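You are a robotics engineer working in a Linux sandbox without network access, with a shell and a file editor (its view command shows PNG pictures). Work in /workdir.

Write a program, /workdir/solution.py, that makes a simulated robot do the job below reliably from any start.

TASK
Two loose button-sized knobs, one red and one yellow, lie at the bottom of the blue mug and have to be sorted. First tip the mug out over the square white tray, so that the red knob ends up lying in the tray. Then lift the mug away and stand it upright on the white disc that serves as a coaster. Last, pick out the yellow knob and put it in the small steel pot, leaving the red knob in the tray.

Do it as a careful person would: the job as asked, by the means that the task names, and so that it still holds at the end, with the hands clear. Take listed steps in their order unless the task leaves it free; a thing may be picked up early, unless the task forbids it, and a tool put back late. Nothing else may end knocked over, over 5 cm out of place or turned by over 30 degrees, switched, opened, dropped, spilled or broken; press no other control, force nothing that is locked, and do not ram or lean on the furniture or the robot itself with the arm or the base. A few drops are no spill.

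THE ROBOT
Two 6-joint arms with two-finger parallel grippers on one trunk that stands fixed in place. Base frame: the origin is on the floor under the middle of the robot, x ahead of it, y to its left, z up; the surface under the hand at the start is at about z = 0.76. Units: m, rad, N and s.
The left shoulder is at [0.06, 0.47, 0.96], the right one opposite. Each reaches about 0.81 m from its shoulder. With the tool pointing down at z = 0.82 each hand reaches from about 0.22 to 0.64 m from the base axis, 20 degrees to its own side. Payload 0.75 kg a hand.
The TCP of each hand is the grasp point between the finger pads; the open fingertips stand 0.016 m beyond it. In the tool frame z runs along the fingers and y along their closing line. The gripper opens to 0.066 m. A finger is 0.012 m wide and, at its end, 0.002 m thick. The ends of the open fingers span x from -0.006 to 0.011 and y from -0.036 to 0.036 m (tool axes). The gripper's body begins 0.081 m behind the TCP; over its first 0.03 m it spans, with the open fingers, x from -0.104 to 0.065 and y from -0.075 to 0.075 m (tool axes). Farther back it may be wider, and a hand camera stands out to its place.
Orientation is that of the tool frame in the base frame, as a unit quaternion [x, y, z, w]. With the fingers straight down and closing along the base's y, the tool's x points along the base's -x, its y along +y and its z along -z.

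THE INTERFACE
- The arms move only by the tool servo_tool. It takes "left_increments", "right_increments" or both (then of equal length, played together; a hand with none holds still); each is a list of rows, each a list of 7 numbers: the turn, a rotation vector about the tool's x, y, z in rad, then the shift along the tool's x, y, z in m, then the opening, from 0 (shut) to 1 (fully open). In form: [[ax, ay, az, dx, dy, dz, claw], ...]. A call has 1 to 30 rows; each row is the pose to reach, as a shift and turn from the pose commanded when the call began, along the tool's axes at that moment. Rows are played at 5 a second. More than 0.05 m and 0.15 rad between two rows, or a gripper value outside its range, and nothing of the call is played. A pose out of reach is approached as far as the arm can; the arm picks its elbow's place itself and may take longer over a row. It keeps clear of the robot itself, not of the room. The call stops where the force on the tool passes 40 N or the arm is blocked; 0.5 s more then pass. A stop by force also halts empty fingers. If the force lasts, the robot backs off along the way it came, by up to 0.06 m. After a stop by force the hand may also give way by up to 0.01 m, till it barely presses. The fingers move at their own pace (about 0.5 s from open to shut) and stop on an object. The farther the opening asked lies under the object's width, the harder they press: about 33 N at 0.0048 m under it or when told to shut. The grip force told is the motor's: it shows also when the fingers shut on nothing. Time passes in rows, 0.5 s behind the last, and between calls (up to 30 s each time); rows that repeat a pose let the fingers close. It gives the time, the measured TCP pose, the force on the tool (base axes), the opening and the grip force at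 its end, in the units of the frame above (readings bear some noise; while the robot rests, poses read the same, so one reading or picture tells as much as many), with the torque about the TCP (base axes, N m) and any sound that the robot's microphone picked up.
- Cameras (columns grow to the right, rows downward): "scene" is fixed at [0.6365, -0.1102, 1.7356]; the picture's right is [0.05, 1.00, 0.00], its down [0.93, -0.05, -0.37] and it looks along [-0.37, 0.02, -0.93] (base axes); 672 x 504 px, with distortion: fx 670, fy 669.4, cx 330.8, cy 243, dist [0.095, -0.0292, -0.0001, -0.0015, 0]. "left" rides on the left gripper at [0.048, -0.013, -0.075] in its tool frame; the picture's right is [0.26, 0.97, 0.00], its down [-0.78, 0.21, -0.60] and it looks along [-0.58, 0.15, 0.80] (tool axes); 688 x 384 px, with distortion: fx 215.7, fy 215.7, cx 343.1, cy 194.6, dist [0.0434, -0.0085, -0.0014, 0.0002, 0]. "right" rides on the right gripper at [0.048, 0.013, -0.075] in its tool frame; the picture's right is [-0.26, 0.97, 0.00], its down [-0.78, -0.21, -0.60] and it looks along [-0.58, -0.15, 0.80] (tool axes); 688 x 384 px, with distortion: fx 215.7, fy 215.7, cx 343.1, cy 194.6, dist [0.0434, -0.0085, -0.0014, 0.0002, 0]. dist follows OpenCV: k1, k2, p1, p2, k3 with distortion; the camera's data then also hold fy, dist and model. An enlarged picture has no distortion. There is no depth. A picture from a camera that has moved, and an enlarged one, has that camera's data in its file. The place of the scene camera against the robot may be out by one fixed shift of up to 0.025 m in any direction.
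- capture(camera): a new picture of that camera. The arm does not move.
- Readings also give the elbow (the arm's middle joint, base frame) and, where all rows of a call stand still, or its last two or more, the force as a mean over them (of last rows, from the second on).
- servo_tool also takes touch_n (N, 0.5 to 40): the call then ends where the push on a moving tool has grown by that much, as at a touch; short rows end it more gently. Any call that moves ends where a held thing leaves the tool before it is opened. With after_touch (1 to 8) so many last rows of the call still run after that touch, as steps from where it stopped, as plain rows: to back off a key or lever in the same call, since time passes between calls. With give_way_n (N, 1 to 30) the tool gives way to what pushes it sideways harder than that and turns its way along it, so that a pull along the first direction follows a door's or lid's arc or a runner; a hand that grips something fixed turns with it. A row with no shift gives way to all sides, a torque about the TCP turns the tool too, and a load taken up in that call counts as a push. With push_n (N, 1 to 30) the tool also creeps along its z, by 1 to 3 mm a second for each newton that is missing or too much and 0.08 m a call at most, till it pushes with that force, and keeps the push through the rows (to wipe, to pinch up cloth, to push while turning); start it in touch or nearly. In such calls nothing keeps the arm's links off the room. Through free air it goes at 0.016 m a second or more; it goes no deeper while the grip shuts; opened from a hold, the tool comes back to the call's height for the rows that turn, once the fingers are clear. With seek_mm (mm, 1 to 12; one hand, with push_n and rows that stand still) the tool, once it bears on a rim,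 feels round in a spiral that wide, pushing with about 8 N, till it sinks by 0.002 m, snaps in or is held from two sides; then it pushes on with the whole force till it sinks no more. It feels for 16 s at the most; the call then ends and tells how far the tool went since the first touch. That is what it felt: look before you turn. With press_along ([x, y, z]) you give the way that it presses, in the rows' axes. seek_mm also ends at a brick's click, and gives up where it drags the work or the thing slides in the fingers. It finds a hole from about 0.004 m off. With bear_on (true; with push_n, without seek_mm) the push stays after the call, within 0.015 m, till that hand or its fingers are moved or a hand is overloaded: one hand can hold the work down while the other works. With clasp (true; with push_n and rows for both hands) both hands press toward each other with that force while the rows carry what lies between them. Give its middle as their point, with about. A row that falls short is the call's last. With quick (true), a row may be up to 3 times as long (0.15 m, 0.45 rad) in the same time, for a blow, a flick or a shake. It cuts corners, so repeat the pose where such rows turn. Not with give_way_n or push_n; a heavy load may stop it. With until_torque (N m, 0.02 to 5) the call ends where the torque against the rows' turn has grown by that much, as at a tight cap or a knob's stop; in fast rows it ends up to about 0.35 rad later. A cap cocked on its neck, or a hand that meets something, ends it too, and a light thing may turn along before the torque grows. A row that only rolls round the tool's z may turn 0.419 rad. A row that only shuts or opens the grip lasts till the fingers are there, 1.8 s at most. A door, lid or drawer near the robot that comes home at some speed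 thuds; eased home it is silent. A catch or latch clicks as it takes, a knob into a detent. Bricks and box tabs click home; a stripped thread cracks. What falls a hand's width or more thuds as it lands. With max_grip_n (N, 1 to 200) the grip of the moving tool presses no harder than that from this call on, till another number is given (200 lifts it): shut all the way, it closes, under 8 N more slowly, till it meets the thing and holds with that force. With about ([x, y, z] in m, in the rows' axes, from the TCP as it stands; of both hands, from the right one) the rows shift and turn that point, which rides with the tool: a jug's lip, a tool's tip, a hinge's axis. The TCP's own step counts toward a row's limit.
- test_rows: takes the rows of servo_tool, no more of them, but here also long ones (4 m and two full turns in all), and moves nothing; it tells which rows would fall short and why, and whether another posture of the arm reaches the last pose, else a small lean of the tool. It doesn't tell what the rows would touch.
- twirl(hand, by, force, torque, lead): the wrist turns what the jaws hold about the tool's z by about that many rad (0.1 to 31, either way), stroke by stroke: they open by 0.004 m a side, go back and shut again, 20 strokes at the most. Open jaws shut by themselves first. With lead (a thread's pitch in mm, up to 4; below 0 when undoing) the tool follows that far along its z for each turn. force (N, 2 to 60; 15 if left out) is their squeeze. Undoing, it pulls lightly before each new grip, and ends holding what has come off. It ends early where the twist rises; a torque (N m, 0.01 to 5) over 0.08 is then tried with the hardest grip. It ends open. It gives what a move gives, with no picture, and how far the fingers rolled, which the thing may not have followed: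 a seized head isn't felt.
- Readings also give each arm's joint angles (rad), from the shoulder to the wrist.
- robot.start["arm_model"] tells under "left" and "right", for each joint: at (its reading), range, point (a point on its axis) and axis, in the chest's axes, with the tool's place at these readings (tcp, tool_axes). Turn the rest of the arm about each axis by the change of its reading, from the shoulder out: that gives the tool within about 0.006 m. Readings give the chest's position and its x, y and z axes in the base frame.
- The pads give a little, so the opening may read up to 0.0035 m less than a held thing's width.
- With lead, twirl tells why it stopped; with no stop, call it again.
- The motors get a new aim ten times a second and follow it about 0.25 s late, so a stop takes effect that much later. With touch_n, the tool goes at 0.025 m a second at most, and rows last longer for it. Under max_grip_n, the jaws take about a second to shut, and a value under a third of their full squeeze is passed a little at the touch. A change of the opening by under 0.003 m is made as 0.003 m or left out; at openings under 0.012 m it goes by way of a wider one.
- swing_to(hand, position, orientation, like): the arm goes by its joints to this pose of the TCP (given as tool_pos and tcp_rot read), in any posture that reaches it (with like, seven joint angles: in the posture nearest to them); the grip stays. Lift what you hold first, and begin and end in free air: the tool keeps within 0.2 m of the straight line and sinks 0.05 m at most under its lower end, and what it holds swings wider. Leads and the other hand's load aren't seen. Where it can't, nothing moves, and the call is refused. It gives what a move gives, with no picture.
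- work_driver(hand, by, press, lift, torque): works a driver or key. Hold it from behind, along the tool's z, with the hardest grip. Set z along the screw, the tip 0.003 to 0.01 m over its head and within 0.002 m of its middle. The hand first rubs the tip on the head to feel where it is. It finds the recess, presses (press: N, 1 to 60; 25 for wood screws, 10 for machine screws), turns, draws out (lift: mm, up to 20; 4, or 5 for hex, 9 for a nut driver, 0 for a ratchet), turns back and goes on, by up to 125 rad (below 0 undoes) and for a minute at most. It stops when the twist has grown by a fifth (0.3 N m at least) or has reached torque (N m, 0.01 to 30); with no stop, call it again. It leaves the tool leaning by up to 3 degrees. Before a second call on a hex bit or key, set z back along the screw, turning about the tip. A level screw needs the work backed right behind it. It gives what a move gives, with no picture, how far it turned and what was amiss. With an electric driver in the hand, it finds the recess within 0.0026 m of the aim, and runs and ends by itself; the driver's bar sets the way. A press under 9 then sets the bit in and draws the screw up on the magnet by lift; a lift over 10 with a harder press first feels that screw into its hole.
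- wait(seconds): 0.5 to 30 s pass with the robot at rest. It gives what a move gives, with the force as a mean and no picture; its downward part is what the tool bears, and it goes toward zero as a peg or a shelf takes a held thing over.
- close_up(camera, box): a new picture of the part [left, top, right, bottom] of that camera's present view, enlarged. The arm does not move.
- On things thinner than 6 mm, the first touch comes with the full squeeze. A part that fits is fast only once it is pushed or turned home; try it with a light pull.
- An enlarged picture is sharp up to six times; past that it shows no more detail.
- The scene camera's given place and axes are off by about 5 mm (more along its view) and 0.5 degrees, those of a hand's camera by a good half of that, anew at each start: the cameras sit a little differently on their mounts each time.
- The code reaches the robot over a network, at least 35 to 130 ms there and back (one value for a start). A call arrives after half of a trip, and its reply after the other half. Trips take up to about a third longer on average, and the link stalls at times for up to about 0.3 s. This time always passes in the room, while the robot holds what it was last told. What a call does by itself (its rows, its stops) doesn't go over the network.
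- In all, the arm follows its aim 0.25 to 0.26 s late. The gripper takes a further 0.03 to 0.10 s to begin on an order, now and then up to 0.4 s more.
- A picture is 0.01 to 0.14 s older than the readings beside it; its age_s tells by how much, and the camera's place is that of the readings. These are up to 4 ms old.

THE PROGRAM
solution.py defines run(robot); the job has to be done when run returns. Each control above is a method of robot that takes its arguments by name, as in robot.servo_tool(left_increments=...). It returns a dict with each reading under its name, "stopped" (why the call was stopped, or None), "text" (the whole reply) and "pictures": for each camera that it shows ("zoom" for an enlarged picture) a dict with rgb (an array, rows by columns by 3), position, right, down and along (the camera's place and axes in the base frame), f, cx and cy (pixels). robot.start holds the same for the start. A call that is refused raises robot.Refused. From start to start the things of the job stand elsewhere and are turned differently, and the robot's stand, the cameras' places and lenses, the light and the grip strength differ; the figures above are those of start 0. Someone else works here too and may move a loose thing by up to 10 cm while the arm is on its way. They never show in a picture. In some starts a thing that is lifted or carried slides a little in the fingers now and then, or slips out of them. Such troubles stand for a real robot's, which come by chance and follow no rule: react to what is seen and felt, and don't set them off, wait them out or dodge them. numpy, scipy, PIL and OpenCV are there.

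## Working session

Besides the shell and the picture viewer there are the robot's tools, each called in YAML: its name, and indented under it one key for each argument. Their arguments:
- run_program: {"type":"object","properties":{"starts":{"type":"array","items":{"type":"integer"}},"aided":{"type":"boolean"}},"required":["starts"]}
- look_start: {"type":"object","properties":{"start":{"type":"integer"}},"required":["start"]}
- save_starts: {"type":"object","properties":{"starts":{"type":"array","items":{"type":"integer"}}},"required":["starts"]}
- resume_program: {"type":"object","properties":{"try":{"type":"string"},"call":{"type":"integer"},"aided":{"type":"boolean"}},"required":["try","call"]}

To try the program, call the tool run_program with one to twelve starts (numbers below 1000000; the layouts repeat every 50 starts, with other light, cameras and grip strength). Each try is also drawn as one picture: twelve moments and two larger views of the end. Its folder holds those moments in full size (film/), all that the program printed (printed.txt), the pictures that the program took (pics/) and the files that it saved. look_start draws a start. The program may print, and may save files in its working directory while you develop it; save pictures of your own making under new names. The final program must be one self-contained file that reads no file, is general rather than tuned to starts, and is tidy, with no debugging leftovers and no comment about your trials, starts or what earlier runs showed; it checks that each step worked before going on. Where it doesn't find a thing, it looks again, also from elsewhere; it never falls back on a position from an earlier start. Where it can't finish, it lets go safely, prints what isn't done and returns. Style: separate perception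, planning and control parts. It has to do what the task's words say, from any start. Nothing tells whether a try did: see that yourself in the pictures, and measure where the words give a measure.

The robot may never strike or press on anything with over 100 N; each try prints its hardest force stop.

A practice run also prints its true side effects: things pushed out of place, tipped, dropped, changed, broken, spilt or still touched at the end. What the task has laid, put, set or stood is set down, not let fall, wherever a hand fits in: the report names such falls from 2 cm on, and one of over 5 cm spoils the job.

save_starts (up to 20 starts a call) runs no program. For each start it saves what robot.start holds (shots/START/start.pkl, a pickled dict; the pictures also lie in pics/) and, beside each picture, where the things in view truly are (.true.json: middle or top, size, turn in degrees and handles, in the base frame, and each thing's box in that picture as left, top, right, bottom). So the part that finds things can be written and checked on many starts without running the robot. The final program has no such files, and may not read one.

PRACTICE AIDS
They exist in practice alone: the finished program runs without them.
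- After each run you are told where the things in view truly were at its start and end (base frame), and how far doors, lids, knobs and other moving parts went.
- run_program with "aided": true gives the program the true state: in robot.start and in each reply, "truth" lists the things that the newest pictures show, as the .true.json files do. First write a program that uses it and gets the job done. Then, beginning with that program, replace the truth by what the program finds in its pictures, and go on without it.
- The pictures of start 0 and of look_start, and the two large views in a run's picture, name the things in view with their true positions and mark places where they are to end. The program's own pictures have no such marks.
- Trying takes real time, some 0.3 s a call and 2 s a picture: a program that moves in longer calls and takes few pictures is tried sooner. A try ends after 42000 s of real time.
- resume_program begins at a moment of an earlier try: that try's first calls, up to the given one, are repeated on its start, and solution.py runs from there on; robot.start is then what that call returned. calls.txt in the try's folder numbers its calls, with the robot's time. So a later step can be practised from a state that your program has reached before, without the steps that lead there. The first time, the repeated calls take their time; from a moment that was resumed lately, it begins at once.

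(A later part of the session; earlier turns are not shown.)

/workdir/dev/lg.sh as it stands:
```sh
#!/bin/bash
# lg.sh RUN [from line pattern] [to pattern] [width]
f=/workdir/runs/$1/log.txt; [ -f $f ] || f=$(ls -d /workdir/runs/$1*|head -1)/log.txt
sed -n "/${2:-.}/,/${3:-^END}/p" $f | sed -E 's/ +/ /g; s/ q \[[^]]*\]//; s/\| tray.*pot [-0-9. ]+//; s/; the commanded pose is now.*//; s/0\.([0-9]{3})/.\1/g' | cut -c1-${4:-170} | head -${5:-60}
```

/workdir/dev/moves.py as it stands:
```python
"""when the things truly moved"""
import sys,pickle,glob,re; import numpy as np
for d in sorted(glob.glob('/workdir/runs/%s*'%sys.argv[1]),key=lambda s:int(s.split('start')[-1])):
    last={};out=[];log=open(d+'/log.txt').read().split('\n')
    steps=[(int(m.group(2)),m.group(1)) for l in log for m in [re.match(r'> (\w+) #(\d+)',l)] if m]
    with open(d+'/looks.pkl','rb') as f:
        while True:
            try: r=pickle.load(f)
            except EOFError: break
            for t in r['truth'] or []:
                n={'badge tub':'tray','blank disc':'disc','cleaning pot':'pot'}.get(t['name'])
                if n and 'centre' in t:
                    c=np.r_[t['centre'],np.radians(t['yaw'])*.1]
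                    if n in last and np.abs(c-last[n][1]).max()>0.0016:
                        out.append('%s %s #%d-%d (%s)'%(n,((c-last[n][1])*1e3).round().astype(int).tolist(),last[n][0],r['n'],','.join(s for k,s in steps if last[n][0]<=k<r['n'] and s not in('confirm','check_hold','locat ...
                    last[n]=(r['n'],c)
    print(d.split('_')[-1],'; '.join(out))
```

```bash
cd /workdir && cat dev/src/c_plan.py
```

```text
# ======================================================================================
# Planning: the room as obstacles, ways through it, grips and places
# ======================================================================================

# Joint ranges, a little inside the true ones and away from a straight elbow or wrist.
LOWEST = np.array([-2.9, -1.7, 0.42, -2.9, 0.3, -2.9])
HIGHEST = np.array([2.9, 1.15, 2.95, 2.9, 2.1, 2.9])
# The devices behind the things, and the robot's own platform.
DEVICE_TOP, PLATFORM_FRONT, PLATFORM_TOP = 0.838, 0.19, 0.835
RIM_DEPTH, RIM_OPENING, SLANT_STEP = 0.02, 0.034, 0.16
# Where the mug's wall can be pinched: the azimuth from its handle, and which finger is outside.
RIM_PLACES = list(itertools.product(np.radians(np.arange(60, 301, 15)), (1, -1)))

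Obstacle = namedtuple("Obstacle", "top distance")
Pinch = namedtuple("Pinch", "axes offset opening")


def lattice(low, high, spacing=0.015):
    """Points on the surface of a box."""
    axes = [np.linspace(a, b, int(np.ceil((b - a) / spacing)) + 1) for a, b in zip(low, high)]
    points = np.array(list(itertools.product(*axes)))
    return points[(np.isclose(points, low) | np.isclose(points, high)).any(axis=1)]


# Finger rail, hand camera, the bracket opposite it, and the housing, in the tool's frame.
HAND_PARTS = [lattice((-0.037, -0.075, -0.118), (0.031, 0.075, -0.098)), lattice((0.034, -0.027, -0.105), (0.063, 0.027, -0.078)),
              lattice((-0.12, -0.023, -0.15), (-0.04, 0.023, -0.103)), lattice((-0.035, -0.032, -0.17), (0.03, 0.032, -0.12))]


def finger_points(width):
    levels = np.linspace(FINGER[0, 0], FINGER[-1, 0], 16)
    sections = np.array([np.interp(-levels, -FINGER[:, 0], values) for values in FINGER.T]).T
    return np.vstack([finger_corners(width, sign, sections) for sign in (1, -1)])


def hand_points(width, load=None):
    """The hand, and the points of what it holds, in the tool's frame."""
    return np.vstack([finger_points(width), *HAND_PARTS] + ([] if load is None else [load]))


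def round_obstacle(centre, radius, top):
    return Obstacle(top, lambda p: np.hypot(*(p[:, :2] - centre[:2]).T) - radius)


class Room:
    """The obstacles as they stand now: shapes on the table, each up to its top."""

    def __init__(self, world, without=()):
        self.world = world
        tray = inverse(world.thing("tray"))
        wall = (TRAY_HALF + TRAY_INNER) / 2

        def from_tray_middle(points):
            return np.abs(apply(tray, points)[:, :2]).max(axis=1)

        self.floors = [Obstacle(TABLE, lambda p: -np.ones(len(p))), Obstacle(TABLE + TRAY_FLOOR, lambda p: from_tray_middle(p) - wall)]
        self.obstacles = [Obstacle(TABLE + TRAY_HEIGHT, lambda p: np.abs(from_tray_middle(p) - wall) - (TRAY_HALF - wall)),
                          Obstacle(DEVICE_TOP, lambda p: world.free_span[1] - p[:, 0]),
                          Obstacle(PLATFORM_TOP, lambda p: p[:, 0] - PLATFORM_FRONT)]
        if "pot" not in without:
            self.obstacles.append(round_obstacle(world.place("pot"), POT_RADIUS + 0.001, TABLE + POT_HEIGHT))
        if "mug" in world.known and "mug" not in without:
            mug = world.thing("mug")
            middle, body = apply(mug, MUG_HEIGHT / 2 * Z), apply(mug, MUG_BODY)
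            self.obstacles += [round_obstacle(middle, np.hypot(*(body - middle)[:, :2].T).max(), body[:, 2].max()),
                               round_obstacle(middle + 0.055 * mug[:3, 0], 0.021, apply(mug, HANDLE)[:, 2].max() + 0.007)]
        self.obstacles += [round_obstacle(knob.centre, KNOB_RADIUS + 0.001, knob.centre[2] + KNOB_RADIUS)
                           for knob in world.knobs if knob not in without]

    @staticmethod
    def spheres(side, tool, points):
        """Centres and radii that cover the hand's points, the wrist and the forearm."""
        options = postures(side, tool)
        wrist = tool[:3, 3] - HAND_LENGTH * tool[:3, 2]
        elbow = arm_chain(side, options[0])[0] if options else wrist
        arm = wrist + np.linspace(0, 0.6, 7)[:, None] * (elbow - wrist)
        return np.vstack([apply(tool, points), arm]), np.r_[np.zeros(len(points)), np.full(len(arm), 0.04)]

    def gap(self, centres, radii=0.0):
        """The least distance of spheres from the obstacles; the floors don't count."""
        gaps = []
        for top, distance in self.obstacles:
            beside, above = distance(centres), centres[:, 2] - top
            gaps.append((np.hypot(beside.clip(0), above.clip(0)) + np.maximum(beside, above).clip(None, 0) - radii).min())
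        return min(gaps)

    def clearance(self, side, tool, points):
        return self.gap(*self.spheres(side, tool, points))

    def lowest(self, side, tool, points, margin):
        """The lowest height of the tool at which everything stays `margin` away from obstacles and floors."""
        centres, radii = self.spheres(side, tool, points)
        rise = -np.inf
        for top, distance in self.floors + self.obstacles:
            square = (radii + margin) ** 2 - distance(centres).clip(0) ** 2
            rise = np.max((top + np.sqrt(square.clip(0)) - centres[:, 2])[square > 0], initial=rise)
        return tool[2, 3] + rise

    def raised(self, side, path, points, margin, slope=0.012):
        """The path, lifted where it comes too near anything, with ramps before and behind."""
        heights = np.array([max(tool[2, 3], self.lowest(side, tool, points, margin)) for tool in path])
        rises = heights - [tool[2, 3] for tool in path]
        index = np.arange(len(path))
        rises = (rises - slope * (np.abs(index[:, None] - index) - 1).clip(0)).max(axis=1)
        return [shifted(tool, rise * Z) for tool, rise in zip(path, rises)]


def within_limits(joints):
    return joints is not None and bool(((joints > LOWEST) & (joints < HIGHEST)).all())


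def posture(world, side, tool):
    """The joint readings for a true pose of the tool, with the wrist bent the usual way; None if out of reach."""
    options = postures(side, tool)
    joints = world.joints_for(side, tool, options[0]) if options else None
    return joints if within_limits(joints) else None


def strain(joints):
    """A measure that rises from 0 as the joints come near their limits."""
    return np.square((1 - np.minimum(joints - LOWEST, HIGHEST - joints) / 0.5).clip(0)).sum()


def track(world, side, path):
    """The postures along a path; None if it leaves the arm's reach or a joint would have to jump."""
    result = []
    for tool in path:
        result.append(posture(world, side, tool))
        if result[-1] is None or np.abs(result[-1] - result[-2:][0]).max() > 0.7:
            return None
    return result


def transit(room, side, start, goal, points, margin):
    """A way between two poses, lifted over what stands between; None if there is none.

    The joints lead the tool's turn. Its way is straight if the arm allows, and else led by the joints too.
    """
    world = room.world
    ends = [world.joints_for(side, tool, options[0]) for tool in (start, goal) for options in [postures(side, tool)] if options]
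    if len(ends) < 2 or ends[0] is None or ends[1] is None:
        return None
    count = int(max(2, np.abs(ends[1] - ends[0]).max() / 0.13, np.linalg.norm((goal - start)[:3, 3]) / 0.02))
    for straight in ([0, 1, 2], [2]):
        path = []
        for share in np.linspace(0, 1, count + 1):
            tool = world.true_tool(side, ends[0] + share * (ends[1] - ends[0]))
            tool[straight, 3] = (start + share * (goal - start))[straight, 3]
            path.append(tool)
        path = room.raised(side, path, points, margin) + [goal]
        if all(world.joints_for(side, tool, ends[0]) is not None for tool in path) and track(world, side, path[3:]):
            return path
    return None


def backed(tool, distance):
    return shifted(tool, -distance * tool[:3, 2])


def vantages(world, side, target, distance):
    """Poses from which the hand's camera has a clear view of a point, the steepest first."""
    outward = bearing(target - SHOULDER[side])
    for lean, swerve in sorted(itertools.product((-0.15, 0.1, 0.35, 0.6), (0, 0.6, -0.6)), key=lambda o: o[0] + 0.3 * abs(o[1])):
        axes = pointing(outward + swerve, lean)
        tool = pose(axes, target - axes @ (CAMERA_IN_TOOL + distance * unit(np.array([-0.2, 0, 1]))))
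        joints = posture(world, side, tool)
        if joints is not None and joints[2] > LOWEST[2] + 0.15:
            yield tool


def rim_grip(azimuth, sign, slant=0.0):
    """A pinch of the mug's wall, as the tool's pose in the mug's frame. With a slant the fingers come from outside."""
    outward, half = heading(azimuth), (RIM_DEPTH + FINGERTIP[2]) / 2
    axes = turn(slant * np.cross(Z, outward)) @ np.c_[np.cross(sign * outward, -Z), sign * outward, -Z]
    middle = (MUG_RADIUS - 0.0025) * outward + (MUG_HEIGHT - half) * Z
    return pose(axes, middle + (half * np.cos(slant) - FINGERTIP[2]) * axes[:, 2])


def rim_grip_cost(room, side, mug, grip, above=0.07):
    """How awkward it is to take or leave the mug so; infinite if it can't be done."""
    tool = mug @ grip
    joints = [posture(room.world, side, backed(tool, distance)) for distance in (0, above)]
    gap = room.clearance(side, tool, hand_points(RIM_OPENING)) if joints[0] is not None and joints[1] is not None else 0
    return strain(joints[1]) + 3 * max(0, 1 - gap / 0.025) ** 2 if gap > 0.004 else np.inf


def ranked(options):
    """From pairs of cost and choice, the possible choices, the cheapest first."""
    return [choice for cost, choice in sorted(options, key=lambda option: option[0]) if np.isfinite(cost)]


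def plan_rim_grips(room, side):
    """Ways to take the standing mug, the best first."""
    mug = room.world.thing("mug")
    grips = [rim_grip(*place) for place in RIM_PLACES]
    return ranked((rim_grip_cost(room, side, mug, grip) + 0.3 * grip[0, 3] / MUG_RADIUS, grip) for grip in grips)


def rim_span(slant):
    """How much wider the fingers have to stand to take the mug's wall at a slant."""
    return (RIM_DEPTH + FINGERTIP[2]) * np.sin(slant)


def raising_steps(mug, place, slant):
    """The tool's poses and openings that rock the fallen mug on its foot, from a slanted pinch into line with the fingers."""
    foot = apply(mug, ring(MUG_RADIUS, 0, 24)[0])
    pivot, hinge = pose(None, foot[foot[:, 2].argmin()]), mug[:3, :3] @ np.cross(Z, heading(place[0]))
    return [(pivot @ pose(turn((slant - rest) * hinge)) @ inverse(pivot) @ mug @ rim_grip(*place, rest), 2 * MUG_WALL + rim_span(rest))
            for rest in np.arange(slant, -0.01, -SLANT_STEP)]


def plan_raisings(room):
    """Ways to take the fallen mug by the upper part of its rim, the best first: the side, the place and the slant."""
    mug, options = room.world.thing("mug"), []
    for side, place, slant in itertools.product(SHOULDER, RIM_PLACES, np.arange(7) * SLANT_STEP):
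        uppermost = heading(place[0]) @ unit(mug[2, :3] * [1, 1, 0])
        if uppermost > 0.6:
            path, points = [tool for tool, _ in raising_steps(mug, place, slant)], hand_points(RIM_OPENING + rim_span(slant))
            approach = backed(path[0], 0.075)
            joints = track(room.world, side, [approach, *path, shifted(path[-1], 0.03 * Z)])
            if joints and all(room.lowest(side, tool, points, 0.008) < tool[2, 3] for tool in (approach, path[0])):
                options.append(((slant / 0.5) ** 2 + 6 * (1 - uppermost) + max(map(strain, joints)), (side, place, slant)))
    return ranked(options)


def plan_swivels(room):
    """Ways to turn the fallen mug's mouth toward an arm, with open fingers pressed astride it: the side and the path."""
    mug, options = room.world.thing("mug"), []
    middle = apply(mug, MUG_HEIGHT / 2 * Z)
    tips = middle + np.sqrt(MUG_RADIUS ** 2 - (FULL_OPENING / 2) ** 2) * Z
    inward = (room.world.place("tray") - middle) * [1, 1, 0]
    inward *= min(1.0, 0.03 / np.linalg.norm(inward))
    for side, angle, about_face, lean in itertools.product(SHOULDER, (1.2, -1.2), (0, np.pi), (0, 0.3, -0.3, 0.6, -0.6)):
        path = [backed(pose(pointing(bearing(mug[:3, 2]) + about_face + share * angle, lean), tips + share * inward), FINGERTIP[2])
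                for share in np.linspace(0, 1, 7)]
        joints = track(room.world, side, [backed(path[0], 0.05)] + path)
        if joints and min(room.clearance(side, tool, hand_points(FULL_OPENING)) for tool in path) > 0.005:
            facing = max(unit(shoulder - middle) @ turn(Z * angle) @ mug[:3, 2] for shoulder in SHOULDER.values())
            options.append((lean ** 2 + max(map(strain, joints)) - 3 * facing, (side, path)))
    return ranked(options)


def plan_handover(room):
    """Free spots, in the tray or beside it, where the right hand can leave the mug and the left can take it, the best first."""
    world, options = room.world, []
    foot = ring(MUG_RADIUS, 0, 20)[0]
    for x, y in itertools.product(np.arange(0.28, 0.46, 0.01), np.arange(-0.12, 0.14, 0.01)):
        spot = np.array([x, y, world.level([x, y])])
        gap = min(room.gap(spot + foot), np.hypot(*(spot - world.place("disc"))[:2]) - DISC_RADIUS - MUG_RADIUS)
        if gap > 0.012 and (spot[2] > TABLE or x > world.free_span[0] + MUG_RADIUS):
            reach = np.array([np.hypot(*(spot - shoulder)[:2]) for shoulder in SHOULDER.values()])
            options.append((np.square((reach - [0.5, 0.52]).clip(0) / 0.05).sum() + np.square(max(0, 0.045 - gap) / 0.015), spot))
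    return ranked(options)[:60:4]


def plan_set_down(room, side, start, grip, spot, margin):
    """A low way to stand the held mug on a spot: the path to above it, and the mug's pose there."""
    points, options = hand_points(MUG_WALL, apply(inverse(grip), MUG_POINTS)), []
    for yaw in np.arange(24) * np.pi / 12:
        mug = upright(spot, yaw)
        gap = room.gap(apply(mug, MUG_POINTS))
        cost = rim_grip_cost(room, side, mug, grip, 0.05) + 3 * max(0, 1 - gap / 0.025) ** 2 if gap > 0.004 else np.inf
        options.append((cost + 0.15 * np.linalg.norm(twist_between(start, mug @ grip)[:3]), (cost, mug)))
    ways = []
    for cost, mug in ranked(options)[:10]:
        path = transit(room, side, start, backed(mug @ grip, 0.03), points, margin)
        if path:
            ways.append((cost + 0.01 * len(path) + 20 * max(step[2, 3] - path[-1][2, 3] for step in path), (path, mug)))
    return ranked(ways)[0] if ways else None


def tipped(grip, direction, tilt, lip):
    """The tool's pose with the mug's pinched side uppermost, its foot toward `direction` and its lip at a point."""
    azimuth = bearing(grip[:3, 3])
    axes = turn(Z * direction) @ turn(-Y * tilt) @ turn(-Z * azimuth)
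    return pose(axes, lip - axes @ (MUG_HEIGHT * Z - MUG_RADIUS * heading(azimuth))) @ grip


def plan_tipping(room, side, start, grip):
    """A way to tip the held mug out low over the tray, in three parts: into line, up to level, and beyond."""
    world, points = room.world, hand_points(MUG_WALL, apply(inverse(grip), MUG_POINTS))
    tray, margin = world.thing("tray"), 0.011
    level, pouring, steepest = np.radians([96, 106, 120])

    def low(direction, tilt, lip, margin):
        tool = tipped(grip, direction, tilt, lip)
        for _ in range(2):
            tool[2, 3] = room.lowest(side, tool, points, margin)
        return tool

    options = []
    for u, v, direction in itertools.product(*[np.linspace(-0.06, 0.06, 7)] * 2, np.radians(np.arange(-180, 180, 10))):
        lip = apply(tray, np.array([u, v, 0.05]))
        if np.cos(direction - bearing(lip - SHOULDER[side])) < 0:
            continue
        tool = tipped(grip, direction, pouring, lip)
        joints = posture(world, side, tool)
        if joints is not None:
            height = low(direction, pouring, lip, margin)[2, 3] - tool[2, 3]
            # The knobs shoot on beyond the lip; they should come down in the middle of the tray.
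            miss = np.hypot(*(lip - 0.045 * heading(direction) - tray[:3, 3])[:2])
            options.append((height / 0.01 + (miss / 0.035) ** 2 + strain(joints), (direction, lip)))
    for direction, lip in ranked(options)[:60]:
        beyond = [low(direction, tilt, lip, margin) for tilt in np.arange(level, steepest, 0.035)]
        wrists = [backed(tool, HAND_LENGTH)[:3, 3] for tool in (start, beyond[0])]
        tilting = []
        for share in np.linspace(0, 1, 25):
            tool = tipped(grip, direction, share * level, lip)
            tool[:2, 3] = (wrists[0] + share * (wrists[1] - wrists[0]) + HAND_LENGTH * tool[:3, 2])[:2]
            tool[2, 3] = room.lowest(side, tool, points, 0.028 - 0.012 * share ** 4)
            tilting.append(tool)
        tilting = room.raised(side, tilting, points, 0.016)
        if track(world, side, tilting + beyond):
            lining_up = transit(room, side, start, tilting[0], points, 0.02)
            if lining_up:
                return lining_up, tilting, beyond
    return None


def knob_pinch(knob, axes, offset):
    """The tool's pose with its fingertips just off the floor on both sides of a knob, `offset` along its x."""
    middle = knob.centre + offset * axes[:, 0]
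    beyond = (middle[2] - knob.points[:, 2].min() - 0.003 - TIP_HALF_WIDTH * abs(axes[2, 0])) / -axes[2, 2]
    return pose(axes, middle + axes @ (beyond * Z - FINGERTIP))


def tool_axes(world, side, point):
    """The tool's axes with which a hand can come straight down to a point, or leaning, and their cost."""
    for azimuth, lean in itertools.product(np.arange(24) * np.pi / 12, (0, 0.22, -0.22, 0.45, -0.45, 0.65)):
        tool = pose(pointing(azimuth, lean), point)
        joints = [posture(world, side, backed(tool, distance)) for distance in (0.005, 0.07)]
        if joints[0] is not None and joints[1] is not None:
            yield tool[:3, :3], 0.7 * strain(joints[0]) + (lean / 0.5) ** 2 + 0.05 * abs(joints[0][5])


def plan_knob_pinches(room, side, knob):
    """Ways to pinch a knob, as the tool's axes, its offset and the opening, the best first."""
    options = []
    for axes, cost in tool_axes(room.world, side, knob.centre):
        # A knob on its side is best taken by its flanks or by its ends.
        cost += 4 * (knob.place[:3, 2] @ axes[:, 1] * knob.place[:3, 2] @ np.cross(axes[:, 1], Z)) ** 2
        width = 2 * np.abs((knob.points - knob.centre) @ axes[:, 1]).max()
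        for offset, play in itertools.product((0, 0.003, -0.003), (0.007, 0.004)):
            opening = width + 2 * play
            tool, points = knob_pinch(knob, axes, offset), np.vstack([hand_points(opening), finger_points(width)])
            gap = min(room.clearance(side, backed(tool, distance), points) for distance in (0, 0.02))
            if gap > 0.001:
                options.append((cost + 0.3 * (offset != 0) + 4 * max(0, 1 - min(gap, play) / 0.007) ** 2, Pinch(axes, offset, opening)))
    return ranked(options)


def plan_drags(room, side, knob):
    """Ways to pull a knob into the open with shut fingertips on its top: the tool's first and last pose."""
    top = np.r_[knob.centre[:2], knob.points[:, 2].max()]
    low = np.r_[knob.centre[:2], knob.points[:, 2].min()]
    pulls = [0.03 * heading(angle) for angle in np.arange(16) * np.pi / 8]
    pull = max(pulls, key=lambda pull: sum(room.gap((low + share * pull)[None]) for share in (0.2, 0.5, 1)))
    options = []
    for axes, cost in tool_axes(room.world, side, top):
        tool = pose(axes, top - axes @ FINGERTIP + TIP_HALF_WIDTH * abs(axes[2, 0]) * Z)
        gap = min(room.clearance(side, shifted(tool, share * pull), hand_points(0)) for share in (0, 1))
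        if gap > 0.001 and posture(room.world, side, shifted(tool, pull)) is not None:
            options.append((3 * cost + 3 * max(0, 1 - gap / 0.007) ** 2, (tool, shifted(tool, pull))))
    return ranked(options)


def plan_clear_spots(room):
    """Spots on the tray's floor that are clear all round and that both hands reach, the best first."""
    options = []
    for spot in room.world.inside("tray").spots[::17]:
        reach = max(np.hypot(*(spot - shoulder)[:2]) for shoulder in SHOULDER.values())
        options.append((reach / 0.05 + (max(0, 0.06 - room.gap(spot[None])) / 0.012) ** 2, spot))
    return ranked(options)


def plan_lowering(room, side, start, point, points, hover):
    """A way to bring the tool to `hover` over a point, fingers down: the path, and the tool's pose at the point."""
    options = [(cost + 0.1 * np.linalg.norm(turn_vector(axes @ start[:3, :3].T)) + 30 * (1 + axes[2, 2]), pose(axes, point))
               for axes, cost in tool_axes(room.world, side, point)]
    for tool in ranked(options)[:12]:
        path = transit(room, side, start, shifted(tool, hover * Z), points, 0.015)
        if path:
            return path, tool
    return None


def plan_showing(room, side, start, points, eye):
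    """A way to turn the fingertips toward an eye, low over the tray."""
    options = []
    for azimuth, lean, roll in itertools.product(np.arange(12) * np.pi / 6, (1.3, 1.5, 1.7), np.arange(4) * np.pi / 2):
        tool = pose(pointing(azimuth, lean) @ turn(Z * roll), room.world.place("tray") + 0.1 * Z)
        tool[2, 3] = room.lowest(side, tool, points, 0.025)
        facing, joints = tool[:3, 2] @ unit(eye - tool[:3, 3]), posture(room.world, side, tool)
        if facing > 0.3 and joints is not None:
            options.append((strain(joints) + 10 * tool[2, 3] - 3 * facing, tool))
    paths = (transit(room, side, start, tool, points, 0.02) for tool in ranked(options))
    return next((path for path in paths if path), None)
```

```bash
cd /workdir && dev/lg.sh 033_start69 '#145' '#171' 200 60; python3 dev/moves.py 033_start69 | head -20
```

```text
 r follow #145 at [ 0.23 -0.32 1.17] err [ 0.3 1.5 -0.1] 0.6° w 65.8 F 8
 l follow #146 at [.408 .041 .948] err [ 0.7 1.4 13.7] 1.4° w 65.5 F 29
 look #147 left [] -> tray mug -7.0 3.8 0.7° | mug .431 .230 .809 t0 y71 | knob .336 -.015 .773 t97 y-130 | knob .316 .149 .768 t0 y71
 knobs #148 left -> [ 0.33 -.011 .772] t96 y-35 | knob .336 -.015 .773 t97 y-130 | knob .316 .149 .768 t0 y71
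> holds_knob #148 t=255.4 mug
> locate #148 t=255.4 left mug
 l follow #149 at [.436 .203 1.019] err [-1.4 -2.7 9. ] 1.4° w 65.5 F 9
 look #150 left ['mug'] -> disc,mug,tray,turn mug -6.7 3.7 0.6° | mug .431 .230 .809 t0 y71 | knob .336 -.015 .773 t97 y-130 | knob .316 .149 .768 t0 y71
 l follow #151 at [.438 .201 .919] err [-0.7 -2.9 9.4] 1.6° w 65.5 F 8
 look #152 left [] -> mug,turn mug -6.9 4.1 0.5° | mug .431 .230 .809 t0 y71 | knob .336 -.015 .773 t97 y-130 | knob .316 .149 .768 t0 y71
 knobs #153 left -> | knob .336 -.015 .773 t97 y-130 | knob .316 .149 .768 t0 y71
> locate #153 t=261.5 left mug
 l follow #154 at [.436 .203 1.019] err [-1.4 -1.1 9.7] 1.3° w 65.5 F 25
 look #155 left ['mug'] -> mug,tray,turn mug -6.6 3.8 0.4° | mug .431 .230 .809 t0 y71 | knob .336 -.015 .773 t97 y-130 | knob .316 .149 .768 t0 y71
 l follow #156 at [.443 .215 .919] err [ 0.9 -2.8 9.4] 1.4° w 65.5 F 9
 look #157 left [] -> mug,tray,turn mug -6.9 4.0 0.4° | mug .431 .230 .809 t0 y71 | knob .336 -.015 .773 t97 y-130 | knob .316 .149 .768 t0 y71
 knobs #158 left -> | knob .336 -.015 .773 t97 y-130 | knob .316 .149 .768 t0 y71
> locate #158 t=267.2 left mug
 l follow #159 at [.436 .203 1.019] err [1.4 0.4 8.9] 1.4° w 65.5 F 26
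 look #160 left ['mug'] -> disc,mug,tray,turn mug -6.9 3.7 0.4° | mug .431 .230 .809 t0 y71 | knob .336 -.015 .773 t97 y-130 | knob .316 .149 .768 t0 y71
 l follow #161 at [.427 .192 .919] err [-0.3 0.9 8.9] 1.2° w 65.5 F 8
 look #162 left [] -> mug,pot,tray,turn mug -6.9 3.4 0.5° | mug .431 .230 .809 t0 y71 | knob .336 -.015 .773 t97 y-130 | knob .316 .149 .768 t0 y71
 knobs #163 left -> | knob .336 -.015 .773 t97 y-130 | knob .316 .149 .768 t0 y71
 l follow #164 at [.301 .071 .978] err [-1. -0.1 12. ] 1.4° w 65.5 F 9
 look #165 left [] -> disc,mug,tray mug -7.2 3.7 0.7° | mug .431 .230 .809 t0 y71 | knob .336 -.015 .773 t97 y-130 | knob .316 .149 .768 t0 y71
 knobs #166 left -> [.309 .151 .768] t0 y370 | knob .336 -.015 .773 t97 y-130 | knob .316 .149 .768 t0 y71
> inspect #166 t=277.7
 l follow #167 at [.325 0.13 .876] err [-0.4 -5.3 12.7] 1.3° w 65.5 F 7
 look #168 left [] -> mug,pot,tray,turn mug -6.9 4.0 88.7° | mug .431 .230 .809 t0 y71 | knob .336 -.015 .773 t97 y-130 | knob .316 .149 .768 t0 y71
 knobs #169 left -> [.309 .151 .768] t0 y289 | knob .336 -.015 .773 t97 y-130 | knob .316 .149 .768 t0 y71
> pot_knob #169 t=280.9
> take_knob #169 t=280.9 left
> hover #169 t=280.9 left
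 l follow #170 at [.316 .137 .823] err [ 2.6 -2.8 9.2] 1.2° w 33.6 F 6
 l settle x4 #174 at [.316 .137 .823] err [ 0.7 -1.2 0.8] 0.2° w 33.6 F 17
 look #175 left [] -> pot mug -6.9 4.1 88.7° | mug .431 .230 .809 t0 y71 | knob .336 -.015 .773 t97 y-130 | knob .316 .149 .768 t0 y71
 knobs #176 left -> [.309 .152 .768] t0 y241 | knob .336 -.015 .773 t97 y-130 | knob .316 .149 .768 t0 y71
 l follow #177 at [.315 .141 .808] err [-2. -1.9 3.1] 0.1° w 33.6 F 6
 l settle x1 #178 at [.315 .141 .808] err [-0.4 -0.7 0.7] 0.1° w 33.6 F 8
 l follow #179 at [.312 .147 .779] err [ 1.2 -0.5 -1.8] 0.2° w 33.6 F 7
 l settle x1 #180 at [.312 .147 .779] err [-0. 1.1 -1.3] 0.2° w 33.6 F 16
 grip .000 -> .0175
 l follow #182 at [.315 0.14 .813] err [ 0.7 -0.1 -1. ] 0.2° w 17.5 F 10
 look #183 scene [] -> disc,mug,tray mug -7.4 4.7 88.7° | mug .431 .230 .809 t0 y71 | knob .336 -.015 .773 t97 y-130 | knob .322 .142 .802 t1 y71
> confirm #183 t=300.9 pot
 look #184 scene ['pot'] -> disc,mug,pot,tray mug -7.6 4.6 88.7° | mug .431 .230 .809 t0 y71 | knob .336 -.015 .773 t97 y-130 | knob .322 .142 .803 t1 y71
 l follow #185 at [.125 .351 .889] err [ 2.3 -1.8 -1.2] 0.5° w 17.5 F 14
 look #186 left ['pot'] -> mug -7.6 4.6 88.7° | mug .431 .230 .809 t0 y71 | knob .336 -.015 .773 t97 y-130 | knob .134 .349 .878 t13 y70
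 look #187 scene ['pot'] -> disc,mug,pot,tray mug -7.4 4.8 88.7° | mug .431 .230 .809 t0 y71 | knob .336 -.015 .773 t97 y-130 | knob .134 .350 .878 t13 y70
 l follow #188 at [.232 .305 .889] err [ 1.6 -1.2 -0.4] 0.6° w 17.5 F 11
 look #189 left ['pot'] -> pot mug -7.6 4.9 88.7° | mug .431 .230 .809 t0 y71 | knob .336 -.015 .773 t97 y-130 | knob .240 .304 .879 t13 y70
> leave_in_pot #189 t=310.1 left
> release_knob #189 t=310.1 left
 l follow #190 at [0.23 0.31 .884] err [-0.8 -0.7 -3.2] 0.6° w 17.5 F 14
 l settle x1 #191 at [0.23 0.31 .884] err [ 0.6 -0.5 -0.1] 0.3° w 17.5 F 11
 l follow #192 at [0.23 0.31 .809] err [ 2. -2.1 3. ] 0.6° w 17.5 F 8
 l settle x1 #193 at [0.23 0.31 .809] err [-0.6 0.3 0.2] 0.2° w 17.5 F 8
 grip .024 -> .0234
 grip .000 -> .0000
 l follow #196 at [0.23 0.31 .884] err [-1.8 1.9 -1.1] 0.8° w 0.0 F 11
start69 disc [0, -2, 0, 0] #74-83 (leave_mug); pot [-57, 94, 0, -42] #184-186 ()
```

```bash
cd /workdir && grep -E '#(162|168|175|183|184|186|187|189) ' runs/033_start69/log.txt | grep look | sed -E 's/ +/ /g' | cut -c1-330; cat dev/replay.py; python3 dev/replay.py 033_start69 183 184 | tail -5
```

```text
 look #162 left [] -> mug,pot,tray,turn | tray -7.3 1.3 0.2° disc -9.1 3.3 pot -8.3 2.2 mug -6.9 3.4 0.5° | mug 0.431 0.230 0.809 t0 y71 | knob 0.336 -0.015 0.773 t97 y-130 | knob 0.316 0.149 0.768 t0 y71
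 look #168 left [] -> mug,pot,tray,turn | tray -7.3 1.5 0.1° disc -8.3 2.1 pot -8.5 2.7 mug -6.9 4.0 88.7° | mug 0.431 0.230 0.809 t0 y71 | knob 0.336 -0.015 0.773 t97 y-130 | knob 0.316 0.149 0.768 t0 y71
 look #175 left [] -> pot | tray -7.1 1.4 0.1° disc -8.2 2.1 pot -6.7 0.8 mug -6.9 4.1 88.7° | mug 0.431 0.230 0.809 t0 y71 | knob 0.336 -0.015 0.773 t97 y-130 | knob 0.316 0.149 0.768 t0 y71
 look #183 scene [] -> disc,mug,tray | tray -7.3 2.7 0.1° disc -7.6 1.8 pot -6.9 1.3 mug -7.4 4.7 88.7° | mug 0.431 0.230 0.809 t0 y71 | knob 0.336 -0.015 0.773 t97 y-130 | knob 0.322 0.142 0.802 t1 y71
 look #184 scene ['pot'] -> disc,mug,pot,tray | tray -7.2 2.8 0.1° disc -7.4 0.9 pot -167.6 136.8 mug -7.6 4.6 88.7° | mug 0.431 0.230 0.809 t0 y71 | knob 0.336 -0.015 0.773 t97 y-130 | knob 0.322 0.142 0.803 t1 y71
 look #186 left ['pot'] -> | tray -7.2 2.8 0.1° disc -7.4 0.9 pot -110.6 42.8 mug -7.6 4.6 88.7° | mug 0.431 0.230 0.809 t0 y71 | knob 0.336 -0.015 0.773 t97 y-130 | knob 0.134 0.349 0.878 t13 y70
 look #187 scene ['pot'] -> disc,mug,pot,tray | tray -7.3 2.9 0.1° disc -7.3 0.3 pot -4.1 -2.5 mug -7.4 4.8 88.7° | mug 0.431 0.230 0.809 t0 y71 | knob 0.336 -0.015 0.773 t97 y-130 | knob 0.134 0.350 0.878 t13 y70
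 look #189 left ['pot'] -> pot | tray -7.4 3.0 0.1° disc -7.5 0.3 pot -6.3 1.5 mug -7.6 4.9 88.7° | mug 0.431 0.230 0.809 t0 y71 | knob 0.336 -0.015 0.773 t97 y-130 | knob 0.240 0.304 0.879 t13 y70
"""load the looks recorded by wrap.py"""
import sys,pickle,glob; sys.path.insert(0,'/workdir/dev')
from whole import *
from t_world import truths,err,draw
def looks(d,tag=None):
    with open(d+'/looks.pkl','rb') as f:
        while True:
            try: r=pickle.load(f)
            except EOFError: return
            if tag and r['tag']!=tag: continue
            pic=dict(r['picture']);pic['rgb']=cv2.imdecode(pic['rgb'],1)
            v=View(pic,r['reading'] and Reading(*r['reading']));v.clear=cv2.imdecode(r['clear'],0)
            W=World();w=dict(r['world'])
            if 'swell' in w['slots']:
                k=np.concatenate([w['slots'][n] for n in W.slots]);w.update(slots=W.slots,state=w['state'][k],covariance=w['covariance'][np.ix_(k,k)])
            if 'lean' not in w['slots']:
                st,cv=W.state.copy(),W.covariance.copy();ks=[k for k in W.slots if k!='lean']
                a=np.concatenate([W.slots[k] for k in ks]);b=np.concatenate([w['slots'][k] for k in ks])
                st[a]=w['state'][b];cv[np.ix_(a,a)]=w['covariance'][np.ix_(b,b)];w.update(slots=W.slots,state=st,covariance=cv)
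            W.__dict__.update(w);W.knobs=[Knob(*k) for k in W.knobs];r['W']=W;r['v']=v;r['raw']=pic['rgb']
            yield r
if __name__=='__main__':
    d=sorted(glob.glob('/workdir/runs/%s*'%sys.argv[1]))[0];ns=[int(a) for a in sys.argv[2:]];ims=[]
    for r in looks(d,'look'):
        if ns and r['n'] not in ns: continue
        seen=r['W'].observe(r['v'],r['wanted']);print(r['n'],r['v'].reading.side if r['v'].reading else 'scene',sorted(seen),err(r['W'],truths(r['truth'] or [])))
        ims.append(cv2.resize(draw(r['W'],r['v'],seen),(688,440)) if r['v'].reading is None else cv2.copyMakeBorder(cv2.resize(draw(r['W'],r['v'],seen),(688,384)),0,56,0,0,0))
    while len(ims)%2: ims.append(ims[0]*0)
    cv2.imwrite('/tmp/m.png',np.vstack([np.hstack(ims[i:i+2]) for i in range(0,len(ims),2)])[...,::-1])
183 scene ['disc', 'mug', 'tray']  tray  -7.3   2.7   0.1° disc  -7.6   1.8 pot  -6.9   1.3 mug  -7.4   4.7  88.7°
184 scene ['disc', 'mug', 'pot', 'tray']  tray  -7.2   2.8   0.1° disc  -7.4   0.9 pot -167.6 136.8 mug  -7.6   4.6  88.7°
```

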